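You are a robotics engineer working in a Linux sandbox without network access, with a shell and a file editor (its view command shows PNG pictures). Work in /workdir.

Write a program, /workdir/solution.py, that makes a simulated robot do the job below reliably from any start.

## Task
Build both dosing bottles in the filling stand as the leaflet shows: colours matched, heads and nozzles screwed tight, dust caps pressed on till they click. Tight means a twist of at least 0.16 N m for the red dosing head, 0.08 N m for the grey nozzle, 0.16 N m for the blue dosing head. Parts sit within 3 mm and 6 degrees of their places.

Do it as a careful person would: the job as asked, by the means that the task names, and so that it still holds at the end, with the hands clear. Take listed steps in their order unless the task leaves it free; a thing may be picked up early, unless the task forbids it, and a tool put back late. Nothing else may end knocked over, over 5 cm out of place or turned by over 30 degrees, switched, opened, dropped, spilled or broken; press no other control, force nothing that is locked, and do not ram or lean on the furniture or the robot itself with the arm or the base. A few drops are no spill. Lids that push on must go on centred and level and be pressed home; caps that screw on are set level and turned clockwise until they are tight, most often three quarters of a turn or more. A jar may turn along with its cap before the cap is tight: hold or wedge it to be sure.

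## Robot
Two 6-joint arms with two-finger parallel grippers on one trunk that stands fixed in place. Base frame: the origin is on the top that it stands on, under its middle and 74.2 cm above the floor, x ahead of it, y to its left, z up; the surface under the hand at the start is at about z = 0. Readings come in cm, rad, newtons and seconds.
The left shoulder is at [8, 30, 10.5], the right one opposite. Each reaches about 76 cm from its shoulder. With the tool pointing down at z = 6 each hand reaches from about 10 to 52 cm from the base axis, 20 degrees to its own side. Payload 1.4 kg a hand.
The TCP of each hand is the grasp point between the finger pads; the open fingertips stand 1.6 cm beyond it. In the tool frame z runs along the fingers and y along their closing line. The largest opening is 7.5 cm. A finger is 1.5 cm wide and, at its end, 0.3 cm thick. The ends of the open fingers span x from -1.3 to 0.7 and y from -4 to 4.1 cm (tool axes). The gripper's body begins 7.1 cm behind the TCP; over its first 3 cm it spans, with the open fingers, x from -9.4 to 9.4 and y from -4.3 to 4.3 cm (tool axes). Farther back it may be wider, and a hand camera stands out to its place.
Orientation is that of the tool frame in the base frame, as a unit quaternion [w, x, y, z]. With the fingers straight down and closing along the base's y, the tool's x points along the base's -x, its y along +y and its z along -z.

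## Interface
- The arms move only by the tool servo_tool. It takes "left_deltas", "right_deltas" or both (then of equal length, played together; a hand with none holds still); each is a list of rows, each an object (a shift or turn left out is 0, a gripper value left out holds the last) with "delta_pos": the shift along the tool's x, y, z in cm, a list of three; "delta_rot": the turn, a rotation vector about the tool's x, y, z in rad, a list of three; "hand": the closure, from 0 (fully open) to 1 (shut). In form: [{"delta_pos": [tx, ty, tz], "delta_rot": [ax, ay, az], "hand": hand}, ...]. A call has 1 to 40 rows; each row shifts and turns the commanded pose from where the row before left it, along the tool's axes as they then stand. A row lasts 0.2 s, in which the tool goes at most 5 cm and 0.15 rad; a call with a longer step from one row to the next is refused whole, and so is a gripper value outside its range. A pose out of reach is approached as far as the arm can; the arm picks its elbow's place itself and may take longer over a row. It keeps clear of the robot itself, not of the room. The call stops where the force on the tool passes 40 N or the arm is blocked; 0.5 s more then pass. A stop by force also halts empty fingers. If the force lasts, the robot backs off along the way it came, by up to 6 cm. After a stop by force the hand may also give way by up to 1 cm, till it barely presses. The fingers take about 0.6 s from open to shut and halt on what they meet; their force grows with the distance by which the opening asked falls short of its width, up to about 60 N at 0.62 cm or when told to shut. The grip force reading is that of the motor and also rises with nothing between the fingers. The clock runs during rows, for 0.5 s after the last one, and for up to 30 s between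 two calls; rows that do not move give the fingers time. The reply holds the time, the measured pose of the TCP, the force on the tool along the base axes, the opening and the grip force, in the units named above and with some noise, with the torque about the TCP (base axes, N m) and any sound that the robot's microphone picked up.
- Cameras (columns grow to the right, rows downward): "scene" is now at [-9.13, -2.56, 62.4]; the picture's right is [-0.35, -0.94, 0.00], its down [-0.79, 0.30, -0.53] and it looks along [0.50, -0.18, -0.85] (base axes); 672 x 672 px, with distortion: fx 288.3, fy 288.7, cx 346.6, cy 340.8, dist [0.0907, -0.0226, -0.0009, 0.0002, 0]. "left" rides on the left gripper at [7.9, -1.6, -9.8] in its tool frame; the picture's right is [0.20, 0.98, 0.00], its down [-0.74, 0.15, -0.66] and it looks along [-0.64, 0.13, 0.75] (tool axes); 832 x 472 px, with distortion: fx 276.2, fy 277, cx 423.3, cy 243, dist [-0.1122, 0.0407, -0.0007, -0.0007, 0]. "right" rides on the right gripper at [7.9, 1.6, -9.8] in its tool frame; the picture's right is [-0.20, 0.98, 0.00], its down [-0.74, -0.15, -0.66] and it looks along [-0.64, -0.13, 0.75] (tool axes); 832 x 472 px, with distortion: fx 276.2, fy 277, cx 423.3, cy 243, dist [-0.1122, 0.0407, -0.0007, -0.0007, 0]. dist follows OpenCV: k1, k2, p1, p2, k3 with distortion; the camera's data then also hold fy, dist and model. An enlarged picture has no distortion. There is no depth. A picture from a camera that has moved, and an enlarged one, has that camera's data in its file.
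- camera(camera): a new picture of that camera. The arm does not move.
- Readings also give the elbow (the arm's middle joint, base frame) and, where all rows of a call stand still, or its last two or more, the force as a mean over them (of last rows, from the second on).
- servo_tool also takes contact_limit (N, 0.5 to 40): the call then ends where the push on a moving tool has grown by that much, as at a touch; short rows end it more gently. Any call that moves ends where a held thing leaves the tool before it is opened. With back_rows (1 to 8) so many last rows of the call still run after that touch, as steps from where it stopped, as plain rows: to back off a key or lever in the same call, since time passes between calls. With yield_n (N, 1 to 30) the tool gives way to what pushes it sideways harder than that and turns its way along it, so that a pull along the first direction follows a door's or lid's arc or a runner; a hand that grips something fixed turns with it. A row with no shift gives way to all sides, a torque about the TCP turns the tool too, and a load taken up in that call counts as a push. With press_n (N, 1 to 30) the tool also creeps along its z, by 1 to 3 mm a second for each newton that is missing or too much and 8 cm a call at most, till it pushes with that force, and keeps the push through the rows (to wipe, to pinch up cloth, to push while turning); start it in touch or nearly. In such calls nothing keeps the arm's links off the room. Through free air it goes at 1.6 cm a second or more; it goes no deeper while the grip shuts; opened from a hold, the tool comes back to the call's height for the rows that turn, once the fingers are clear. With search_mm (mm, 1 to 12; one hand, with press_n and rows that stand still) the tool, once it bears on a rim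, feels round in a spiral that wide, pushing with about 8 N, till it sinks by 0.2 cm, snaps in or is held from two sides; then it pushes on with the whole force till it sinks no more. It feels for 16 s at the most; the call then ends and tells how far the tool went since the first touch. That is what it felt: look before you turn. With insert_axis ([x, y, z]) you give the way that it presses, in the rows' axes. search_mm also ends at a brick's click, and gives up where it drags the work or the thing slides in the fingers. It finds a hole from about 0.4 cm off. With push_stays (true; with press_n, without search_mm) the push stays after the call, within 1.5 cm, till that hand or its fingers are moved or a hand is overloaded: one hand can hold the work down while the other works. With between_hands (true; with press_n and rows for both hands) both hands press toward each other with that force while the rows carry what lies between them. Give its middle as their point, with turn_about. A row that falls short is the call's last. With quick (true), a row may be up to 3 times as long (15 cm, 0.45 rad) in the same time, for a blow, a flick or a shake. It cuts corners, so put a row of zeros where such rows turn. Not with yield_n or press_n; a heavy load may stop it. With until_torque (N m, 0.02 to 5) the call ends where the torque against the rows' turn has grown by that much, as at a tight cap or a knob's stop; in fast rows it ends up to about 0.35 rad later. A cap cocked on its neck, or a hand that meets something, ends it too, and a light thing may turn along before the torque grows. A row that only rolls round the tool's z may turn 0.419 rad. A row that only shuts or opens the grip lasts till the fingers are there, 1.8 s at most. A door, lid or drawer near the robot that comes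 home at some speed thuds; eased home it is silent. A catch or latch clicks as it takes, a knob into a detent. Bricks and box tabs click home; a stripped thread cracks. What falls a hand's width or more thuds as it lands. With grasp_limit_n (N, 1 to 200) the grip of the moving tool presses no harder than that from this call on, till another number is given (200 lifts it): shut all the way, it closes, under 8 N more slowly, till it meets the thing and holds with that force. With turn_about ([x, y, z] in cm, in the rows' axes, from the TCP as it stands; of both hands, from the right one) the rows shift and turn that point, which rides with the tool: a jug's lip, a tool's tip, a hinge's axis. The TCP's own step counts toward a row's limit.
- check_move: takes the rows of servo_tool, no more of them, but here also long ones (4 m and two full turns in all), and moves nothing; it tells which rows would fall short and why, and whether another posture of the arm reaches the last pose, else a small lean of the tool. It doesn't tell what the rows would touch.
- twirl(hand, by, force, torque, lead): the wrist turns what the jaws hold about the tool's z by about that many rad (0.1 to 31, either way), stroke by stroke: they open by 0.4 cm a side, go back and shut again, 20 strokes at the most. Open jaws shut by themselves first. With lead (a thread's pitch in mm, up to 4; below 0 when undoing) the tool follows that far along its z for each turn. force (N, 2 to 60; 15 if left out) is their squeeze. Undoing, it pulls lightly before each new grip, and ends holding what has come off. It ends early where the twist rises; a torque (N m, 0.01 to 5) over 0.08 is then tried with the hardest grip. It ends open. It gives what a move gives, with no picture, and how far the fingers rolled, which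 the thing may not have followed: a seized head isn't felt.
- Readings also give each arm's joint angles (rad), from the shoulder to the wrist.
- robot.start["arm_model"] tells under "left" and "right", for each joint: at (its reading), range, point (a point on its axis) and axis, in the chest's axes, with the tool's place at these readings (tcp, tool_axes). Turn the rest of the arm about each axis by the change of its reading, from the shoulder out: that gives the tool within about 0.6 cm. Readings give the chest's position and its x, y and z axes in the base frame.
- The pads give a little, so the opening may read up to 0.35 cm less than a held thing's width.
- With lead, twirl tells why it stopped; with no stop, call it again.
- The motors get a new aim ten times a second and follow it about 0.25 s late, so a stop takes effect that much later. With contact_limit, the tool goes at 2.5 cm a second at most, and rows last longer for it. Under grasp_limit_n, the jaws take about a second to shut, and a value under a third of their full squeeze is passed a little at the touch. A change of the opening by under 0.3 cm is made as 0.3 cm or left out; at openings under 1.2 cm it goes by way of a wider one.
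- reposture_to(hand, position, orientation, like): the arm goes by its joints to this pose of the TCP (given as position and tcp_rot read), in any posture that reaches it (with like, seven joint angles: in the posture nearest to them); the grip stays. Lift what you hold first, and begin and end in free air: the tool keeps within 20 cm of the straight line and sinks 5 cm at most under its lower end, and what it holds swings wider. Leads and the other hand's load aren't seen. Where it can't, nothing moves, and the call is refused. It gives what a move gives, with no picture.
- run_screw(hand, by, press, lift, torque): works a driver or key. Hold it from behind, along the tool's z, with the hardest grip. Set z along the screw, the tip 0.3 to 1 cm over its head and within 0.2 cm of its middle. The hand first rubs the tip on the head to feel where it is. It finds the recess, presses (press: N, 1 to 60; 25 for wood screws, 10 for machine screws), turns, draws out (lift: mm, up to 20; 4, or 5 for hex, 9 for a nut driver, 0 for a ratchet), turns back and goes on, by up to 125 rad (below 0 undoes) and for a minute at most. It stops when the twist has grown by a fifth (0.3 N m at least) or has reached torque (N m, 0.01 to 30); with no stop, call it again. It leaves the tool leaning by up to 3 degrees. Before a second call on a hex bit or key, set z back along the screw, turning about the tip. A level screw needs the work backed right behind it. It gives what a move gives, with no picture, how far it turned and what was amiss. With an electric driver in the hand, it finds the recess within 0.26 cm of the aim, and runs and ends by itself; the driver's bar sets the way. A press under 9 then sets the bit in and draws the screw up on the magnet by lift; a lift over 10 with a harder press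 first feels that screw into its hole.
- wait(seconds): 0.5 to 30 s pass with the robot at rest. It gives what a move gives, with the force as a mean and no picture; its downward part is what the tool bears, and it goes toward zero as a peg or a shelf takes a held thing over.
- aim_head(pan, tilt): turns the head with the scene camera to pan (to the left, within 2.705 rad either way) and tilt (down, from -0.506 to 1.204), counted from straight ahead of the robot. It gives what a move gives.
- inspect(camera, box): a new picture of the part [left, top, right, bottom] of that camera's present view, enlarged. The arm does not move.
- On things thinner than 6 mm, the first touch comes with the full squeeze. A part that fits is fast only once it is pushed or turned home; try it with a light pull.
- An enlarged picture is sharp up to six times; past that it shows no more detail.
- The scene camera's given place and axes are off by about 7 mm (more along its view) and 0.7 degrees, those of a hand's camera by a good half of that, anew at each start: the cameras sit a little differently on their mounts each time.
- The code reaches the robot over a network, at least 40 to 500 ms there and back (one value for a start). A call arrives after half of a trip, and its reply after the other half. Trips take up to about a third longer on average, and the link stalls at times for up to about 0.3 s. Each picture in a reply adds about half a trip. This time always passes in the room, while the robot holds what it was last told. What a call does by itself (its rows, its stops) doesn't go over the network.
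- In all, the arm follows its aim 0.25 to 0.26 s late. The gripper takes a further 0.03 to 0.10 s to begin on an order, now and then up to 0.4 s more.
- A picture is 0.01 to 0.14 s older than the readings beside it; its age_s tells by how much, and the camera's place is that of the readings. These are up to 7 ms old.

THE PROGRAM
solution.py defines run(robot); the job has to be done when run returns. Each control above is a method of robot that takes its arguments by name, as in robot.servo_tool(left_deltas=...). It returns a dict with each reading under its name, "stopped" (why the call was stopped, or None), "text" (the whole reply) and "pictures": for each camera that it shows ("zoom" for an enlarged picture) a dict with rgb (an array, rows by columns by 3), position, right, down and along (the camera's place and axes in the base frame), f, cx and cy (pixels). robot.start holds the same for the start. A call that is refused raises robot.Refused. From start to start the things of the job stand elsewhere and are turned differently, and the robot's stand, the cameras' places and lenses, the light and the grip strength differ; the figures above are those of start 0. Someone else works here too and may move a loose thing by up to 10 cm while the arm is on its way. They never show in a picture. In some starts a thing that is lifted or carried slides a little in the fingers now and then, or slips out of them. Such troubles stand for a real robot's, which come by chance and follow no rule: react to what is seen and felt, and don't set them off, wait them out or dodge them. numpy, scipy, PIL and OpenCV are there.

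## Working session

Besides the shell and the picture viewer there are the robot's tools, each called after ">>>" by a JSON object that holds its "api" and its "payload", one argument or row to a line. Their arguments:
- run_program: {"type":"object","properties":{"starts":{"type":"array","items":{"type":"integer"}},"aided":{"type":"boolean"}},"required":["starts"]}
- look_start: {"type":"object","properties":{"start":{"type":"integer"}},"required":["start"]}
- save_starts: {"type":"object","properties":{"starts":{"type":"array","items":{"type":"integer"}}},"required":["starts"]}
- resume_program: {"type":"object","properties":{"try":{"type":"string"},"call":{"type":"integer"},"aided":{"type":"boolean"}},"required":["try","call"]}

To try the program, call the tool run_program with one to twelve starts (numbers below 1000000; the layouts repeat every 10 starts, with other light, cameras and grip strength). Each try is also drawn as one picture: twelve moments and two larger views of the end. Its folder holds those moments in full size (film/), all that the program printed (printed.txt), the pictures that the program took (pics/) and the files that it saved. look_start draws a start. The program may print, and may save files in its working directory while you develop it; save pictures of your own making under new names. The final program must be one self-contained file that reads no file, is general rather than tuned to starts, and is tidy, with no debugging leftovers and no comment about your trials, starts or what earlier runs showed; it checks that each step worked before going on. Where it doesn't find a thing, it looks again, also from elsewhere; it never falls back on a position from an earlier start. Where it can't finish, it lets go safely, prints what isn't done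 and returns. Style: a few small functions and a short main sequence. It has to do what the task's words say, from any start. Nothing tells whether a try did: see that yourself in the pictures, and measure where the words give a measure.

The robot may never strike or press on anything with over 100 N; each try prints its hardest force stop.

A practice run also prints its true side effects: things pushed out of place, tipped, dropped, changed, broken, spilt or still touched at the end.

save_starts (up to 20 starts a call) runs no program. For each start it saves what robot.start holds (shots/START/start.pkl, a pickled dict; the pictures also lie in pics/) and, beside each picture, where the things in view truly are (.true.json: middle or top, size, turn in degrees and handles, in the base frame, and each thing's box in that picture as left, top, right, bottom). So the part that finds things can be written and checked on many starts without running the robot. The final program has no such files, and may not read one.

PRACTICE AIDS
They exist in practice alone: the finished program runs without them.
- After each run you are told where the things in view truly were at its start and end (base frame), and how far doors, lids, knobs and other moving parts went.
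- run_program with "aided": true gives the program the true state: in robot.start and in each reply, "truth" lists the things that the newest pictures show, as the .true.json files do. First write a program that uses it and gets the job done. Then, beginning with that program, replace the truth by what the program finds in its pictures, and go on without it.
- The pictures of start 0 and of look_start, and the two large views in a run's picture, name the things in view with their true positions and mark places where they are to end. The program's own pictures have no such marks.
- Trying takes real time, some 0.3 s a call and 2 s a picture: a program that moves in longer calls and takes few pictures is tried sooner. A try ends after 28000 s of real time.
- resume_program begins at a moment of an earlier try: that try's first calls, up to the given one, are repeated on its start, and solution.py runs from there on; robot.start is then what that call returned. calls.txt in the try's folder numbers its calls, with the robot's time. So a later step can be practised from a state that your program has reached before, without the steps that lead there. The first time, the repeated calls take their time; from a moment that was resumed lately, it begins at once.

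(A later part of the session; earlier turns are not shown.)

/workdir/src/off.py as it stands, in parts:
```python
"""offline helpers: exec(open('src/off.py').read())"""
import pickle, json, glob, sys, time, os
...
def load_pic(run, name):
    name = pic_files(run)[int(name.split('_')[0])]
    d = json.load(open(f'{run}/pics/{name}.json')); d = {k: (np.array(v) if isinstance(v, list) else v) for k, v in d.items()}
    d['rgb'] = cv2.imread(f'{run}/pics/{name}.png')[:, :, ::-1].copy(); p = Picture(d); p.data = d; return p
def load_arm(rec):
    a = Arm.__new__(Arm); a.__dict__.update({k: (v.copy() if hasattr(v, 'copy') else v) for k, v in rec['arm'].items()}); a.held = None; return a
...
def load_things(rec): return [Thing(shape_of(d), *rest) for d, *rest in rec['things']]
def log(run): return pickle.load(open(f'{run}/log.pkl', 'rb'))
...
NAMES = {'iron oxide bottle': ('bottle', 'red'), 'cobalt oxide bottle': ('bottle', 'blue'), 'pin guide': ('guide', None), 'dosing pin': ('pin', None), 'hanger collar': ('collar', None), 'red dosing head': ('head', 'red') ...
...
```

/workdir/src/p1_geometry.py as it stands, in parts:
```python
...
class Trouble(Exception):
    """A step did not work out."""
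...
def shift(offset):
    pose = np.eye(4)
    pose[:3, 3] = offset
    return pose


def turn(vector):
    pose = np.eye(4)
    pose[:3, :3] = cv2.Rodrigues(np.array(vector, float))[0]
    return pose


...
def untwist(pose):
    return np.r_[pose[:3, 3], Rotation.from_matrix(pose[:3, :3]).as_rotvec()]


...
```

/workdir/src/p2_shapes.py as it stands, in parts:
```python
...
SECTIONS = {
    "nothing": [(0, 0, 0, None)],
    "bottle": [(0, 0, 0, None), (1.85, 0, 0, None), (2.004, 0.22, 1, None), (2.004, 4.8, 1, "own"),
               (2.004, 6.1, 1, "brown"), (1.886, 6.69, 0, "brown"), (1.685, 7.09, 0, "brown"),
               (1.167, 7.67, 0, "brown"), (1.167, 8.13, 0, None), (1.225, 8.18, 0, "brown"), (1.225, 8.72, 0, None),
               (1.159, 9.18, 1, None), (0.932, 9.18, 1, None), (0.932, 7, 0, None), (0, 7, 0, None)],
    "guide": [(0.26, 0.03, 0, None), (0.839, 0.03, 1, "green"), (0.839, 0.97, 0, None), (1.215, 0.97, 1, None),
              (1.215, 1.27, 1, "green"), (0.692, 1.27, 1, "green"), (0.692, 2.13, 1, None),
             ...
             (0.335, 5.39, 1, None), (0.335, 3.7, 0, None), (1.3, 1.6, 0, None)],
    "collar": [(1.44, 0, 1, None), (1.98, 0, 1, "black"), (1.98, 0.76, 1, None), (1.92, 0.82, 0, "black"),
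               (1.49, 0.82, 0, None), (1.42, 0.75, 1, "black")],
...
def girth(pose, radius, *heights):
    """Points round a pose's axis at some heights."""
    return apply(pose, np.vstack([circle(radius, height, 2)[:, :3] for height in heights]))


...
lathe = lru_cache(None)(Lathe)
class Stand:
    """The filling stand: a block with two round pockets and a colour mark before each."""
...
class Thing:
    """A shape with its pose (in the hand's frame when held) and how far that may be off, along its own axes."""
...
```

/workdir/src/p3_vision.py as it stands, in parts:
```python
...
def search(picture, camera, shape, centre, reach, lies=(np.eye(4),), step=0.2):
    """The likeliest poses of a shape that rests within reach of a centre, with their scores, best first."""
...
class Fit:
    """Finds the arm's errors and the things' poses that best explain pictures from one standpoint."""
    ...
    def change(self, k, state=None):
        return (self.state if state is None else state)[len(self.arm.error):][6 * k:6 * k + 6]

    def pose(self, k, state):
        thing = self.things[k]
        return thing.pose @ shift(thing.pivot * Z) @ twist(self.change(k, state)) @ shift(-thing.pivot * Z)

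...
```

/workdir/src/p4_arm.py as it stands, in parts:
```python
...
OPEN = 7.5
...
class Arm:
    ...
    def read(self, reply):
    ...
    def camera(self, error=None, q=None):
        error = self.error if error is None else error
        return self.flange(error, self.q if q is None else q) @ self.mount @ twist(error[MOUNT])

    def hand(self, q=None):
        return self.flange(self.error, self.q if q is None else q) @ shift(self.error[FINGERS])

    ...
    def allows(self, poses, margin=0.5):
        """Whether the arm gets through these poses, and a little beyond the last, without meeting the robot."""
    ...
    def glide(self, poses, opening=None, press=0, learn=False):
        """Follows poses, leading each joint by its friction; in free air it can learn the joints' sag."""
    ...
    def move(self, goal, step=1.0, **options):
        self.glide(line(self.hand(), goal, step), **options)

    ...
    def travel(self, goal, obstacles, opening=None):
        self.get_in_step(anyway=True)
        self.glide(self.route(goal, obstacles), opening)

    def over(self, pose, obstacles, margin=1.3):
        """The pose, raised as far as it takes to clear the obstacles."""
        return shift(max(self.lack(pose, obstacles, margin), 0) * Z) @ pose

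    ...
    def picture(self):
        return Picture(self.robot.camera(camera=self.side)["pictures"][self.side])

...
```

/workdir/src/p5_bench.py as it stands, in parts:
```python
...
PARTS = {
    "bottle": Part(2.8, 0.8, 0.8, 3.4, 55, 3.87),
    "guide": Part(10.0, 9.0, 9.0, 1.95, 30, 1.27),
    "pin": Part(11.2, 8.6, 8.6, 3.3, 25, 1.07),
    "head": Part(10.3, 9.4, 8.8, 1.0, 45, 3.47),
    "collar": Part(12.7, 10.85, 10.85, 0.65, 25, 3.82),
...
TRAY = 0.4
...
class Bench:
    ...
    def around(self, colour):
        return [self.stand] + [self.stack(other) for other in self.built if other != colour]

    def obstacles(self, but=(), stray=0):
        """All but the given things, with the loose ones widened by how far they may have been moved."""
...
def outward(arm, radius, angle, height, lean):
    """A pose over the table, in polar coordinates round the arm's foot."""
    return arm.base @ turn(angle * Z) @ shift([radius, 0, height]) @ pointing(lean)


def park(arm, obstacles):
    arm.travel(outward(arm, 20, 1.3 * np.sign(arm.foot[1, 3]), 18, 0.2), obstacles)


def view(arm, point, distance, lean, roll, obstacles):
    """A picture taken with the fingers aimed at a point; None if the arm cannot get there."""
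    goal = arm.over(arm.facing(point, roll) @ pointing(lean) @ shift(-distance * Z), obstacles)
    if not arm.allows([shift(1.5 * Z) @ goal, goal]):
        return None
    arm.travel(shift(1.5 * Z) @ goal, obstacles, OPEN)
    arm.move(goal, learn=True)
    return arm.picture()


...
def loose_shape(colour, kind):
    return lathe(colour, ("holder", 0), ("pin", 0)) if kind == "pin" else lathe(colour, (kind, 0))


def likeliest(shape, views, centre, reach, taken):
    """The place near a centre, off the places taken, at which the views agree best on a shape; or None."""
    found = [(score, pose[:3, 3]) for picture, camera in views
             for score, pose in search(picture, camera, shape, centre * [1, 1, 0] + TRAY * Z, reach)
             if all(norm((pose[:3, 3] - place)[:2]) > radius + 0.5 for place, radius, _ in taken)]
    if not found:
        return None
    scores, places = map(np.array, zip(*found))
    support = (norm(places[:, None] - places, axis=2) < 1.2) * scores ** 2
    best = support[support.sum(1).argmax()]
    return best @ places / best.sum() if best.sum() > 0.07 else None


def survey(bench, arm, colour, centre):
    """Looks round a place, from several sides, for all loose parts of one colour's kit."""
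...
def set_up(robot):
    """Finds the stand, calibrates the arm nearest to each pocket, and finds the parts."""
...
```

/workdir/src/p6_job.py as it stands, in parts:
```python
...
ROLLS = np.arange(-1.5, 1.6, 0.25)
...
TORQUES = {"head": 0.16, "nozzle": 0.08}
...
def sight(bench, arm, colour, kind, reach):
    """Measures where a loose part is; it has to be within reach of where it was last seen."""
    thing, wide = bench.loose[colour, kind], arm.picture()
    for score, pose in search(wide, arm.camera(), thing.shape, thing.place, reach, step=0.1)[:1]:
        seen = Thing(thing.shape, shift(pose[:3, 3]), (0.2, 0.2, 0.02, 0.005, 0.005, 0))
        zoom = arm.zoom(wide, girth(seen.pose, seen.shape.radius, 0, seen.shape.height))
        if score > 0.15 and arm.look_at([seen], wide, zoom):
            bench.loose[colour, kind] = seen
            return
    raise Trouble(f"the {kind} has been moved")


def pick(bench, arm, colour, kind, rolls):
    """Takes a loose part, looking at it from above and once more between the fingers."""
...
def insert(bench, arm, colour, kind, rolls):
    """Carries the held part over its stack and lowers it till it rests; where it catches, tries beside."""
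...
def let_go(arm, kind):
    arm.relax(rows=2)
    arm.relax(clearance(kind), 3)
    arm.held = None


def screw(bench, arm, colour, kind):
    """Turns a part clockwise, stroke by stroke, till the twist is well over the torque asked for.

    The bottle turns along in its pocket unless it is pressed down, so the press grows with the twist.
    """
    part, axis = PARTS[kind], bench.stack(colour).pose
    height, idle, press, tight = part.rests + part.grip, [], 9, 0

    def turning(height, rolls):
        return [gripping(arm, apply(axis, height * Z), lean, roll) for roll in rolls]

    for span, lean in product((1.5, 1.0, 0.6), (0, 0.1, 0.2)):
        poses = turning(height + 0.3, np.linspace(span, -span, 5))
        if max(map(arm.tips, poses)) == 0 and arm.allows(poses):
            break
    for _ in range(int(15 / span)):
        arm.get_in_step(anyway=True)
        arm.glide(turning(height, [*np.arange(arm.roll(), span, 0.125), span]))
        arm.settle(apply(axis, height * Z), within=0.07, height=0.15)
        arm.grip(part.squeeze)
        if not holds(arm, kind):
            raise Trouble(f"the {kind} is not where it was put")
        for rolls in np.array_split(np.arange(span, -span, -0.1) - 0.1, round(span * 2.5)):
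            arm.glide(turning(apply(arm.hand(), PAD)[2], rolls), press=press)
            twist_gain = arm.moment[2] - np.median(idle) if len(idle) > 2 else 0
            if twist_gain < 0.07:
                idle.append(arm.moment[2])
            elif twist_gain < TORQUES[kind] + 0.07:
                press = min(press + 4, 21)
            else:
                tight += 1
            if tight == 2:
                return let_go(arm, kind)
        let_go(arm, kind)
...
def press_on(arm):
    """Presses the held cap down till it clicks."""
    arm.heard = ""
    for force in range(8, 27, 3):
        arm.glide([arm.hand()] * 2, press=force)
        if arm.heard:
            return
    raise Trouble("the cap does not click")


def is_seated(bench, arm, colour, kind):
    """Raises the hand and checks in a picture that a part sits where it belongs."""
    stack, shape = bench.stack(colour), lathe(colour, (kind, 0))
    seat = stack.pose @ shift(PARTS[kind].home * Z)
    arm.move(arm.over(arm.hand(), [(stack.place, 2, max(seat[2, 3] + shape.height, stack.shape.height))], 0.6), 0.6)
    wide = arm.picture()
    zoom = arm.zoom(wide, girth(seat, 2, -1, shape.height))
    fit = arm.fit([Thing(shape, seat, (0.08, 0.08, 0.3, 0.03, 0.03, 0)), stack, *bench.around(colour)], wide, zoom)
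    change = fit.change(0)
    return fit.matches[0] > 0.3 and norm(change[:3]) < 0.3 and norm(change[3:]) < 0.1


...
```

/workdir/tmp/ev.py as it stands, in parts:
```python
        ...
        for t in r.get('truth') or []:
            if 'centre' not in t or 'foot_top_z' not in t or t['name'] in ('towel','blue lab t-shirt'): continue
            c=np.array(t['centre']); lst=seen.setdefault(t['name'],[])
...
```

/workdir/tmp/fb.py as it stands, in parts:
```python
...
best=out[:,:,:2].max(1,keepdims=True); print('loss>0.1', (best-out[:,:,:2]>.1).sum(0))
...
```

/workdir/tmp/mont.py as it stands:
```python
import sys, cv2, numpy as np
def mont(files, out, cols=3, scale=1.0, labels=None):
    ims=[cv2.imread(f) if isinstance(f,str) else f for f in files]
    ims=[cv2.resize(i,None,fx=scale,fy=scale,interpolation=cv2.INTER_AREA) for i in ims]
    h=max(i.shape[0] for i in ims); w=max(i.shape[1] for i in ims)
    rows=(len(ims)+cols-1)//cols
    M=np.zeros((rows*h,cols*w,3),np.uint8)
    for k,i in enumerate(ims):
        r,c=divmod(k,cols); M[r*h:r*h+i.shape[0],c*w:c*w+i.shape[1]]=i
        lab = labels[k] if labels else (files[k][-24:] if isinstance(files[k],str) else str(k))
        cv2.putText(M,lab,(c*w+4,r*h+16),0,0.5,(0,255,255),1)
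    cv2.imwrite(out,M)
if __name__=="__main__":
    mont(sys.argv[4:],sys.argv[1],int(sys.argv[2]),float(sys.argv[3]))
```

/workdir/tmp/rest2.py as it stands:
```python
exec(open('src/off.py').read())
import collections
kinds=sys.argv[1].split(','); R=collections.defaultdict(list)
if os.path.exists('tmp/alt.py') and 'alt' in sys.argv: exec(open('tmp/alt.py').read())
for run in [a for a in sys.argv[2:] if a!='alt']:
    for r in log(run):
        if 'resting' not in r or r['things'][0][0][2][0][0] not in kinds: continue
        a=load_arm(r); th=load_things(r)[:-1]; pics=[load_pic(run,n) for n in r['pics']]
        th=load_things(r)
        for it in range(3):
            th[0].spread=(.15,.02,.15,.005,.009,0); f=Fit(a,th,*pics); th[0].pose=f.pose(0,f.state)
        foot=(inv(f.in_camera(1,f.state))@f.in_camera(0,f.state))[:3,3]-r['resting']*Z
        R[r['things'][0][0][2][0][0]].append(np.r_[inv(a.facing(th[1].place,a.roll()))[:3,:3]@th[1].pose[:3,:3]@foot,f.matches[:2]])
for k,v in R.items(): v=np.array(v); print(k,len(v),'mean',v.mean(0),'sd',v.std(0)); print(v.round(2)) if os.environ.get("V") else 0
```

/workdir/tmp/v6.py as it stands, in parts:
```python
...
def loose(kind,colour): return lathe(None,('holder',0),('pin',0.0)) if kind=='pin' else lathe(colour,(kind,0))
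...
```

```bash
cd /workdir && cat > tmp/alt.py <<'E'
for k,s,d in (('guide',.990,.03),('head',.996,0)): SECTIONS[k]=[(round(r*s,3),round(z*s+d,2),a,b) for r,z,a,b in SECTIONS[k]]; print(SECTIONS[k])
SECTIONS['pin']=[(r,round(z-.06*(z>1),2),a,b) for r,z,a,b in SECTIONS['pin']]; print(SECTIONS['pin'])
E
export OMP_NUM_THREADS=1; python3 tmp/rest2.py guide,pin runs/037_start1* alt & python3 tmp/rest2.py head,collar runs/037_start1* alt | tail -2 > tmp/alt.out; wait; cat tmp/alt.out;  python3 tmp/rest2.py head,collar runs/037_start1*
```

```text
[(0.257, 0.06, 0, None), (0.831, 0.06, 1, 'green'), (0.831, 0.99, 0, None), (1.203, 0.99, 1, None), (1.203, 1.29, 1, 'green'), (0.685, 1.29, 1, 'green'), (0.685, 2.14, 1, None), (0.641, 2.2, 1, 'green'), (0.42, 2.2, 1, None), (0.272, 2.04, 1, None)]
[(1.295, 0.0, 0, None), (1.594, 0.0, 0, None), (1.773, 0.2, 1, 'own'), (1.773, 1.8, 1, None), (1.633, 2.02, 0, 'white'), (1.394, 2.02, 0, None), (1.394, 2.87, 1, None), (1.245, 2.87, 0, 'white'), (1.245, 3.87, 1, 'white'), (0.742, 3.87, 0, 'white'), (0.742, 5.25, 1, None), (0.647, 5.37, 1, None), (0.334, 5.37, 1, None), (0.334, 3.69, 0, None), (1.295, 1.59, 0, None)]
[(0, 0.0, 0, None), (0.13, 0.0, 0, None), (0.244, 0.17, 1, None), (0.244, 2.52, 0, None), (0.594, 2.52, 1, 'steel'), (0.594, 3.43, 1, 'steel'), (0.495, 3.55, 1, 'steel'), (0.245, 3.55, 1, 'steel'), (0.245, 4.94, 1, None), (0.116, 5.14, 1, None), (0, 5.14, 0, None)]
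guide 24 mean [-0.027 -0.01  -0.005  0.882  0.808] sd [0.074 0.031 0.066 0.113 0.047]
pin 24 mean [ 0.007 -0.011 -0.02   0.912  0.703] sd [0.027 0.03  0.035 0.029 0.043]
head 24 mean [ 0.022 -0.011 -0.016  0.8    0.671] sd [0.023 0.014 0.034 0.021 0.06 ]
collar 24 mean [-0.025 -0.01  -0.024  0.96   0.761] sd [0.037 0.028 0.027 0.034 0.035]
head 24 mean [ 0.057 -0.016 -0.055  0.8    0.672] sd [0.024 0.015 0.035 0.022 0.061]
collar 24 mean [-0.043 -0.008  0.005  0.963  0.735] sd [0.038 0.029 0.036 0.039 0.037]
```

```bash
cd /workdir && python3 - <<'E'
import re
p='src/p2_shapes.py'; s=open(p).read()
a=s.index('    "guide": ['); b=s.index('    "collar": [')
s=s[:a]+'''    "guide": [(0.26, 0.06, 0, None), (0.831, 0.06, 1, "green"), (0.831, 0.99, 0, None), (1.203, 0.99, 1, None),
              (1.203, 1.29, 1, "green"), (0.685, 1.29, 1, "green"), (0.685, 2.14, 1, None),
              (0.641, 2.2, 1, "green"), (0.42, 2.2, 1, None), (0.272, 2.04, 1, None)],
    "pin": [(0, 0, 0, None), (0.13, 0, 0, None), (0.244, 0.17, 1, None), (0.244, 2.52, 0, None),
            (0.594, 2.52, 1, "steel"), (0.594, 3.43, 1, "steel"), (0.495, 3.55, 1, "steel"),
            (0.245, 3.55, 1, "steel"), (0.245, 4.94, 1, None), (0.116, 5.14, 1, None), (0, 5.14, 0, None)],
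    "holder": [(0.32, 0, 0, None), (0.893, 0, 1, None), (0.893, 1.5, 1, None), (0.352, 1.5, 1, None)],
    "head": [(1.3, 0, 0, None), (1.6, 0, 0, None), (1.771, 0.2, 1, "own"), (1.771, 1.8, 1, None),
             (1.632, 2.02, 0, "white"), (1.393, 2.02, 0, None), (1.393, 2.87, 1, None), (1.244, 2.87, 0, "white"),
             (1.244, 3.87, 1, "white"), (0.741, 3.87, 0, "white"), (0.741, 5.24, 1, None), (0.647, 5.36, 1, None),
             (0.333, 5.36, 1, None), (0.333, 3.7, 0, None), (1.3, 1.6, 0, None)],
'''+s[b:]
open(p,'w').write(s)
E
rm tmp/alt.py
cat > tmp/seat.py <<'E'
exec(open('src/off.py').read())
import collections
R=collections.defaultdict(list)
for run in sys.argv[2:]:
    for r in log(run):
        if 'things' not in r or tuple(r['things'][0][2])!=(0.08, 0.08, 0.3, 0.03, 0.03, 0): continue
        kind=r['things'][0][0][2][0][0]
        if kind not in sys.argv[1].split(','): continue
        a=load_arm(r); th=load_things(r); pics=[load_pic(run,n) for n in r['pics']]
        rel=inv(th[1].pose)@th[0].pose
        f=Fit(a,th,*pics); c0=f.change(0).copy(); m0=f.matches[0]
        d=untwist(inv(f.pose(1,f.state)@rel)@f.pose(0,f.state))
        th=load_things(r); th[0].spread=(.03,.03,.3,.01,.01,0); th[1].spread=(.03,.03,.02,.003,.003,0)
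        f=Fit(a,th,*pics); d2=untwist(inv(f.pose(1,f.state)@rel)@f.pose(0,f.state))
        R[kind].append(np.r_[m0,c0[2],d[:3],np.degrees(norm(d[3:])),f.matches[0],d2[2]])
for k,v in R.items(): v=np.array(v); print(k,len(v),'\n mean',v.mean(0).round(2),'\n min ',v.min(0).round(2),'\n max ',v.max(0).round(2))
E
export OMP_NUM_THREADS=1; python3 tmp/seat.py bottle,guide,pin runs/037_start1* & python3 tmp/seat.py head,collar,nozzle,cap runs/037_start1* > tmp/alt.out; wait; cat tmp/alt.out
```

```text
bottle 24 
 mean [ 0.78  0.07 -0.01 -0.05  0.07  0.41  0.78  0.07] 
 min  [ 0.57 -0.17 -0.08 -0.09 -0.17  0.09  0.7  -0.03] 
 max  [ 0.83  0.17  0.11 -0.01  0.17  0.68  0.83  0.15]
guide 24 
 mean [ 0.88  0.   -0.   -0.02 -0.01  0.36  0.86 -0.05] 
 min  [ 0.84 -0.05 -0.08 -0.06 -0.06  0.14  0.78 -0.1 ] 
 max  [0.93 0.08 0.07 0.02 0.09 0.69 0.92 0.02]
pin 24 
 mean [ 0.83 -0.04  0.01  0.03 -0.05  1.27  0.82 -0.06] 
 min  [ 0.49 -0.14 -0.04 -0.02 -0.14  0.11  0.42 -0.33] 
 max  [0.93 0.1  0.06 0.11 0.1  4.21 0.91 0.05]
head 24 
 mean [ 0.71  0.07 -0.02 -0.05  0.06  0.61  0.71  0.09] 
 min  [ 0.65 -0.03 -0.42 -0.54 -0.05  0.16  0.64 -0.04] 
 max  [0.77 0.15 0.31 0.05 0.14 1.43 0.78 0.15]
collar 24 
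 mean [ 0.93 -0.03  0.01 -0.02 -0.04  0.32  0.93 -0.04] 
 min  [ 0.81 -0.08 -0.05 -0.09 -0.07  0.04  0.85 -0.07] 
 max  [0.99 0.02 0.09 0.07 0.   0.79 0.99 0.01]
nozzle 24 
 mean [ 0.71  0.14 -0.07 -0.05  0.13  1.27  0.68  0.14] 
 min  [ 0.57 -0.02 -0.26 -0.25 -0.03  0.26  0.53  0.02] 
 max  [0.84 0.29 0.09 0.2  0.29 3.08 0.81 0.3 ]
cap 22 
 mean [ 0.94 -0.03  0.01  0.02 -0.03  0.29  0.93 -0.02] 
 min  [ 0.88 -0.11 -0.04 -0.02 -0.1   0.07  0.85 -0.07] 
 max  [0.97 0.04 0.06 0.11 0.03 1.13 0.98 0.04]
```

```bash
cd /workdir && cat tmp/sh.py; grep -B1 -h "is_seated" runs/037_start119/log.txt runs/037_start122/log.txt | grep "fit nozzle" | cut -c1-200
```

```text
exec(open('src/off.py').read())
# usage: sh.py run n1 n2 ... : overlays of the last fit at those call numbers (zoom if any)
run=sys.argv[1]; L=[r for r in log(run) if 'things' in r]; ims=[]
for n in sys.argv[2:]:
    wide=n.endswith('w'); raw=n.endswith('r'); r=[r for r in L if r['n']==int(n.rstrip('wr'))][-1]
    f,p=refit(run,r); pic=p[0] if wide else p[-1]; print(n,f.matches,[f.change(k).round(2) for k in range(len(f.things)) if np.any(f.things[k].spread)])
    cv2.imwrite(f'tmp/o{len(ims)}.png',draw(pic,[]) if raw else overlay(f,pic)); ims.append(f'tmp/o{len(ims)}.png')
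os.system('python3 tmp/mont.py tmp/m.png 2 1 '+' '.join(ims))
 743 1106.8 fit nozzle 0.63 [-0.12 -0.    0.29] [-1.6  0.2] | collar* 0.77 [ 0.01  0.05 -0.01] [-0.9  0.1] | stand 0.67 | collar* 0.67 [0.06 0.01 0.01] [-0.2 -0. ] | fingers 0.73 cam [ 0.005  0.044 -0
 860 1308.2 fit nozzle 0.68 [-0.05 -0.    0.26] [-0.7  2.2] | collar* 0.66 [0.06 0.01 0.01] [-0.4  0.6] | stand 0.76 | nozzle* 0.76 [-0.    0.11  0.  ] [-0.7  0.6] | fingers 0.99 cam [ 0.043  0.021 -0
 794 1334.9 fit nozzle 0.60 [-0.09  0.01  0.07] [-1.8  0.7] | collar* 0.71 [-0.02  0.08  0.  ] [-0.4 -0. ] | stand 0.85 | collar* 0.65 [-0.04  0.05  0.  ] [-0.1 -0. ] | fingers 0.85 cam [ 0.002  0.012
 913 1566.5 fit nozzle 0.69 [-0.08  0.1   0.28] [1.3 1.6] | collar* 0.78 [0.06 0.03 0.01] [0.6 0.2] | stand 0.45 | nozzle* 0.66 [-0.06  0.14 -0.01] [0.3 0.1] | fingers 1.00 cam [-0.011 -0.007 -0.001 -
```

```bash
cd /workdir && python3 tmp/sh.py runs/037_start119 743 743r 860 860r
```

```text
743 [0.637 0.761 0.678 0.677 0.731] [array([-0.12,  0.  ,  0.29, -0.03,  0.  , -0.  ]), array([ 0.01,  0.05, -0.  , -0.01,  0.  , -0.  ]), array([ 0.06,  0.  ,  0.01, -0.  , -0.  , -0.  ])]
743r [0.637 0.761 0.678 0.677 0.731] [array([-0.12,  0.  ,  0.29, -0.03,  0.  , -0.  ]), array([ 0.01,  0.05, -0.  , -0.01,  0.  , -0.  ]), array([ 0.06,  0.  ,  0.01, -0.  , -0.  , -0.  ])]
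860 [0.683 0.651 0.757 0.772 0.99 ] [array([-0.05, -0.  ,  0.25, -0.01,  0.04,  0.  ]), array([ 0.05,  0.01,  0.01, -0.01,  0.01, -0.  ]), array([-0.  ,  0.11,  0.  , -0.01,  0.01, -0.  ])]
860r [0.683 0.651 0.757 0.772 0.99 ] [array([-0.05, -0.  ,  0.25, -0.01,  0.04,  0.  ]), array([ 0.05,  0.01,  0.01, -0.01,  0.01, -0.  ]), array([-0.  ,  0.11,  0.  , -0.01,  0.01, -0.  ])]
```

View /workdir/tmp/m.png

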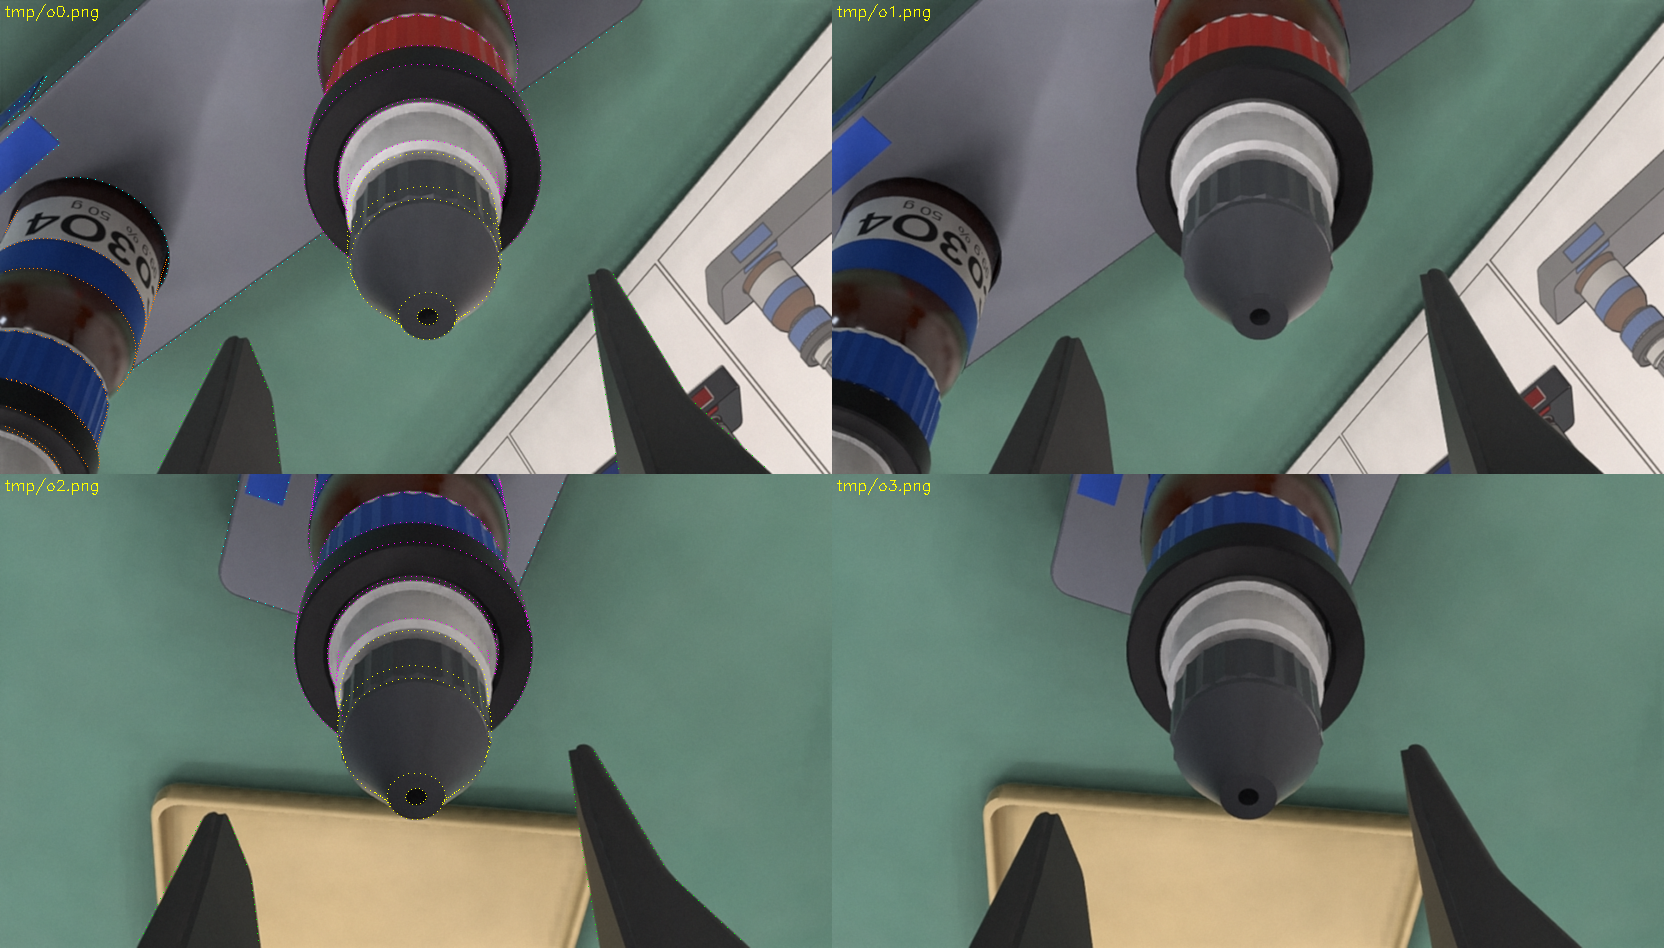

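```bash
cd /workdir && cat tmp/ev.py; python3 tmp/ev.py runs/036_start101 runs/037_start1*; cat > tmp/nb.py <<'E'
exec(open('src/off.py').read()); exec(open('src/p5_bench.py').read())
import collections
F=collections.defaultdict(list); T=collections.defaultdict(list)
for run in sys.argv[1:]:
    L=log(run); txt=open(run+'/log.txt').read().splitlines()
    order=[(int(l.split()[0]),l.split()[-2],l.split()[-1]) for l in txt if '>> pick' in l]
    for n0,colour,kind in order:
        c=[r for r in L if r['n']>n0 and 'things' in r and tuple(r['things'][0][2])==(0.2, 0.2, 0.02, 0.005, 0.005, 0)]
        if not c or c[0]['n']>n0+14: continue
        r=c[0]; a=load_arm(r); pic=load_pic(run,r['pics'][0]); target=r['things'][0][1][:3,3]
        w=[x for x in L if x['n']==r['n']-1 and 'things' not in x][0]
        tr=[(NAMES[t['name']][0],np.array(t['centre'],float),t['foot_top_z'][0]) for t in w['truth'] if t['name'] in NAMES]
        mine=[c for k,c,z in tr if k==kind and z<0.7]
        if not mine: continue
        d=min((target-c for c in mine),key=lambda v:norm(v[:2]))*[1,1,0]
        known=[(k,(c+d)*[1,1,0]+TRAY*Z) for k,c,z in tr if z<0.7]
        for other in list(PARTS)[list(PARTS).index(kind)+1:]:
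            shape=loose_shape(colour,other); t0=time.time()
            hits=search(pic,a.camera(),shape,target,7)
            false=[s for s,p in hits if all(norm((p[:3,3]-c)[:2])>loose_shape(colour,k).radius+.5 for k,c in known)]
            F[other].append(max(false,default=0))
            if max(false,default=0)>.25: print(run,r['n'],kind,other,np.round(false,2))
            for k,c in known:
                if k==other and norm((c-target)[:2])<6.8: T[other].append(max([s for s,p in hits if norm((p[:3,3]-c)[:2])<1],default=0))
for k in F: print(k,len(F[k]),'false top',np.sort(F[k])[-6:].round(2),'true',np.sort(T[k]).round(2))
E
export OMP_NUM_THREADS=1; (time python3 tmp/nb.py runs/037_start11[0-5]) 2>&1 & python3 tmp/nb.py runs/037_start11[6-9] runs/037_start12* > tmp/alt.out; wait; cat tmp/alt.out
```

```text
import pickle,sys,numpy as np
# first sightings of each thing at a new low place
for run in sys.argv[1:]:
    L=pickle.load(open(run+'/log.pkl','rb')); seen={}; print('==',run)
    for r in L:
        for t in r.get('truth') or []:
            if 'centre' not in t or 'foot_top_z' not in t or t['name'] in ('towel','blue lab t-shirt'): continue
            c=np.array(t['centre']); lst=seen.setdefault(t['name'],[])
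            if t['foot_top_z'][0]>0.6 and t['tilt']<20: continue
            if not any(np.linalg.norm(c-x)<1.0 for x in lst):
                if lst and (len(lst)>1 or t['name'] not in ('pin guide','dosing pin','hanger collar','grey nozzle')): print('  call',r['n'],t['name'],c,'z',t['foot_top_z'],'tilt',t['tilt'],'nearest earlier',min(lst,key=lambda x:np.linalg.norm(c-x)))
                lst.append(c)
== runs/036_start101
  call 984 grey nozzle [ 18.8 -23.4   1.7] z [0.4, 3.0] tilt 0 nearest earlier [ 15.8 -16.2   1.7]
== runs/037_start110
  call 127 dosing bottle leaflet [48.  -9.8 13.3] z [0.0, 26.5] tilt 0 nearest earlier [ 46.2 -27.6  13.3]
== runs/037_start111
== runs/037_start112
  call 210 red dosing head [ 20.3 -15.3   3.1] z [0.4, 5.8] tilt 0 nearest earlier [ 23.4 -20.5   3.1]
== runs/037_start113
  call 110 blue dosing head [ 19.2 -63.    3.1] z [0.4, 5.8] tilt 0 nearest earlier [ 23.  -57.4   3.1]
== runs/037_start114
== runs/037_start115
== runs/037_start116
== runs/037_start117
== runs/037_start118
== runs/037_start119
== runs/037_start120
  call 146 dosing bottle leaflet [ 48.3 -10.8  13.3] z [0.0, 26.5] tilt 0 nearest earlier [ 46.2 -27.6  13.3]
== runs/037_start122
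runs/037_start112 388 head nozzle [0.27 0.17]
runs/037_start114 202 guide cap [0.28 0.11]
guide 12 false top [0 0 0 0 0 0] true []
pin 25 false top [0.16 0.17 0.17 0.18 0.19 0.21] true [0.   0.   0.26 0.29 0.3  0.31 0.31 0.32 0.36 0.4  0.41 0.42]
head 37 false top [0 0 0 0 0 0] true [0.   0.   0.33 0.38]
collar 49 false top [0.   0.   0.   0.1  0.11 0.12] true [0.56 0.56 0.63 0.69 0.69 0.7  0.7  0.71 0.74 0.79 0.81 0.83]
nozzle 60 false top [0.15 0.16 0.16 0.2  0.21 0.27] true [0.27 0.31 0.36 0.44 0.46 0.47 0.49 0.49 0.5  0.51 0.52 0.52 0.52 0.54 0.54 0.54 0.54 0.56 0.56 0.59 0.62 0.64 0.64 0.65]
cap 72 false top [0.21 0.23 0.23 0.24 0.24 0.28] true [0.46 0.48 0.48 0.51 0.56 0.56 0.57 0.59 0.61 0.64 0.65 0.65 0.65 0.66 0.66 0.66 0.67 0.67 0.68 0.69 0.69 0.71 0.71 0.71 0.71 0.75 0.75 0.76 0.77]

real	0m8.131s
user	0m7.888s
sys	0m0.136s
runs/037_start117 210 guide cap [0.25 0.13]
runs/037_start118 204 guide cap [0.26 0.1 ]
runs/037_start122 214 guide cap [0.26 0.12]
guide 12 false top [0 0 0 0 0 0] true []
pin 24 false top [0.17 0.17 0.17 0.18 0.19 0.21] true [0.   0.   0.21 0.26 0.27 0.3  0.3  0.33 0.35 0.39 0.39 0.4 ]
head 36 false top [0 0 0 0 0 0] true []
collar 48 false top [0 0 0 0 0 0] true [0.57 0.61 0.64 0.66 0.68 0.68 0.7  0.71 0.71 0.74 0.76 0.77]
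nozzle 59 false top [0.16 0.16 0.17 0.17 0.17 0.18] true [0.2  0.33 0.34 0.42 0.45 0.46 0.46 0.46 0.47 0.48 0.49 0.5  0.5  0.51 0.52 0.53 0.53 0.57 0.59 0.6  0.61 0.62 0.65 0.65]
cap 71 false top [0.2  0.2  0.21 0.25 0.26 0.26] true [0.38 0.46 0.51 0.55 0.6  0.6  0.6  0.61 0.61 0.63 0.63 0.63 0.65 0.66 0.66 0.67 0.69 0.69 0.69 0.7  0.7  0.71 0.71 0.72 0.73 0.75 0.76]
```

```bash
cd /workdir && cp -r src tmp/src_037 && python3 - <<'E'
p='src/p5_bench.py'; s=open(p).read()
def rep(a,b):
    global s
    assert s.count(a)==1,(s.count(a),a)
    s=s.replace(a,b)
rep('''    arm.travel(outward(arm, 20, 1.3 * np.sign(arm.foot[1, 3]), 18, 0.2), obstacles)''',
'''    """Takes an arm out to its side, with the elbow clear of the other arm's way."""
    arm.travel(arm.over(outward(arm, 30, 1.3 * np.sign(arm.foot[1, 3]), 15, 0.15), obstacles), obstacles)''')
rep('''    if not arm.allows([shift(1.5 * Z) @ goal, goal]):
        return None
    arm.travel(shift(1.5 * Z) @ goal, obstacles, OPEN)
    arm.move(goal, learn=True)
    return arm.picture()
''','''    with suppress(Trouble):
        if arm.allows([shift(1.5 * Z) @ goal, goal]):
            arm.travel(shift(1.5 * Z) @ goal, obstacles, OPEN)
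            arm.move(goal, learn=True)
            return arm.picture()
    return None
''')
rep('''def likeliest(shape, views, centre, reach, taken):''','''def likeliest(shape, views, centre, reach, taken, least=0.265):''')
rep('''if best.sum() > 0.07 else None''','''if best.sum() > least ** 2 else None''')
open(p,'w').write(s)

p='src/p6_job.py'; s=open(p).read()
rep('''    thing, wide = bench.loose[colour, kind], arm.picture()
    for score''','''    thing, wide = bench.loose[colour, kind], arm.picture()
    for other in [other for other in PARTS if other != kind and (colour, other) in bench.loose]:
        shape = bench.loose[colour, other].shape
        if likeliest(shape, [(wide, arm.camera())], thing.place, 7, bench.obstacles(), 0.34) is not None:
            raise Trouble(f"the {other} has been moved")
    for score''')
rep('''"""Measures where a loose part is; it has to be within reach of where it was last seen."""''',
    '''"""Measures where a loose part is: within reach of where it was last seen, and with nothing new beside it."""''')
rep('''    height, idle, press, tight = part.rests + part.grip, [], 9, 0
''','''    height, idle, press, tight = part.rests + part.grip, [0.05, 0.05], 9, 0
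''')
rep('''            twist_gain = arm.moment[2] - np.median(idle) if len(idle) > 2 else 0
''','''            twist_gain = arm.moment[2] - np.median(idle)
''')
rep('''    for _ in range(int(15 / span)):
''','''    arm.move(turning(height, [arm.roll()])[0], 0.6)
    for _ in range(int(15 / span)):
''')
rep('''    arm.heard = ""
    for force in range(8, 27, 3):
        arm.glide([arm.hand()] * 2, press=force)
        if arm.heard:
            return
    raise Trouble("the cap does not click")
''','''    for force in range(8, 33, 3):
        arm.glide([arm.hand()] * 2, press=force)
        if "snap" in arm.heard or "click" in arm.heard:
            return
    raise Trouble("the cap does not click")
''')
a=s.index('def is_seated')
s=s[:a]+'''def is_seated(bench, arm, colour, kind, roll):
    """Raises and rolls the hand, and checks in a picture that a part sits where it belongs."""
    stack, shape = bench.stack(colour), lathe(colour, (kind, 0))
    seat = stack.pose @ shift(PARTS[kind].home * Z)
    top = max(seat[2, 3] + shape.height, stack.shape.height)
    arm.move(arm.over(arm.hand() @ turn(roll * Z), [(stack.place, 2, top)], 0.6), 0.6)
    wide = arm.picture()
    zoom = arm.zoom(wide, girth(seat, 2, -1, shape.height))
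    fit = arm.fit([Thing(shape, seat, (0.08, 0.08, 0.3, 0.03, 0.03, 0)), stack, *bench.around(colour)], wide, zoom)
    change = fit.change(0)
    return fit.matches[0] > 0.3 and abs(change[:3]).max() < 0.4 and norm(change[3:]) < 0.12


def free_hand(bench, arm):
    """Puts a part that is still held back where it came from, and raises the open hand."""
    if arm.held and arm.opening > 0.5:
        back = arm.taken_from @ inv(arm.held.pose)
        arm.travel(shift(Z) @ back, bench.obstacles())
        arm.move(back, 0.3)
    let_go(arm)
    arm.move(arm.over(arm.hand(), bench.obstacles(stray=10)), 0.6)


def put_on(bench, arm, colour, kind):
    """Brings a part to its place; after a mishap it looks round again and tries with the hand turned otherwise."""
    for liking in (0, 0, 0, 0.8, -0.8, 1.5):
        rolls = sorted(ROLLS, key=lambda roll: abs(roll - liking))
        try:
            pick(bench, arm, colour, kind, rolls)
            return insert(bench, arm, colour, kind, rolls)
        except Trouble as trouble:
            print(f"{colour} bottle: {trouble}")
            free_hand(bench, arm)
            survey(bench, arm, colour, bench.trays[colour])
    raise Trouble(f"the {kind} could not be put on")


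def fasten(bench, arm, colour, kind):
    """Makes the part that has just been put on fast, in the way of its kind, and checks how it sits."""
    arm.held = None
    if kind == "cap":
        press_on(arm)
    for roll in (0, 0.5, -1):
        with suppress(Trouble):
            let_go(arm)
            if kind in TORQUES:
                screw(bench, arm, colour, kind)
            if is_seated(bench, arm, colour, kind, roll):
                return
    raise Trouble(f"the {kind} does not sit as it should")


def run(robot):
    bench, workers, steps = None, {}, list(product(PARTS, Stand.POCKETS))
    try:
        bench, workers = set_up(robot)
        while steps:
            kind, colour = steps[0]
            put_on(bench, workers[colour], colour, kind)
            fasten(bench, workers[colour], colour, kind)
            bench.built[colour].append(kind)
            steps.pop(0)
            if len(set(workers.values())) > 1:
                park(workers[colour], bench.obstacles(stray=10))
    except (Trouble, robot.Refused) as trouble:
        print(f"Stopped: {trouble}. Not done:", ", ".join(f"{kind} ({colour})" for kind, colour in steps))
    for arm in set(workers.values()):
        with suppress(Trouble, robot.Refused):
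            free_hand(bench, arm)
            park(arm, bench.obstacles(stray=10))
'''
open(p,'w').write(s)
E
grep -n "let_go\|clearance" src/p6_job.py
```

```text
12:def clearance(kind):
32:        if arm.tips(grasp) == 0 and arm.lack(grasp, others, margin, [clearance(kind)]) <= 0:
64:    arm.travel(arm.over(grasp(), bench.obstacles(stray=3), 1.7), bench.obstacles(stray=10), clearance(kind))
135:def let_go(arm, kind):
137:    arm.relax(clearance(kind), 3)
174:                return let_go(arm, kind)
175:        let_go(arm, kind)
208:    let_go(arm)
233:            let_go(arm)
```

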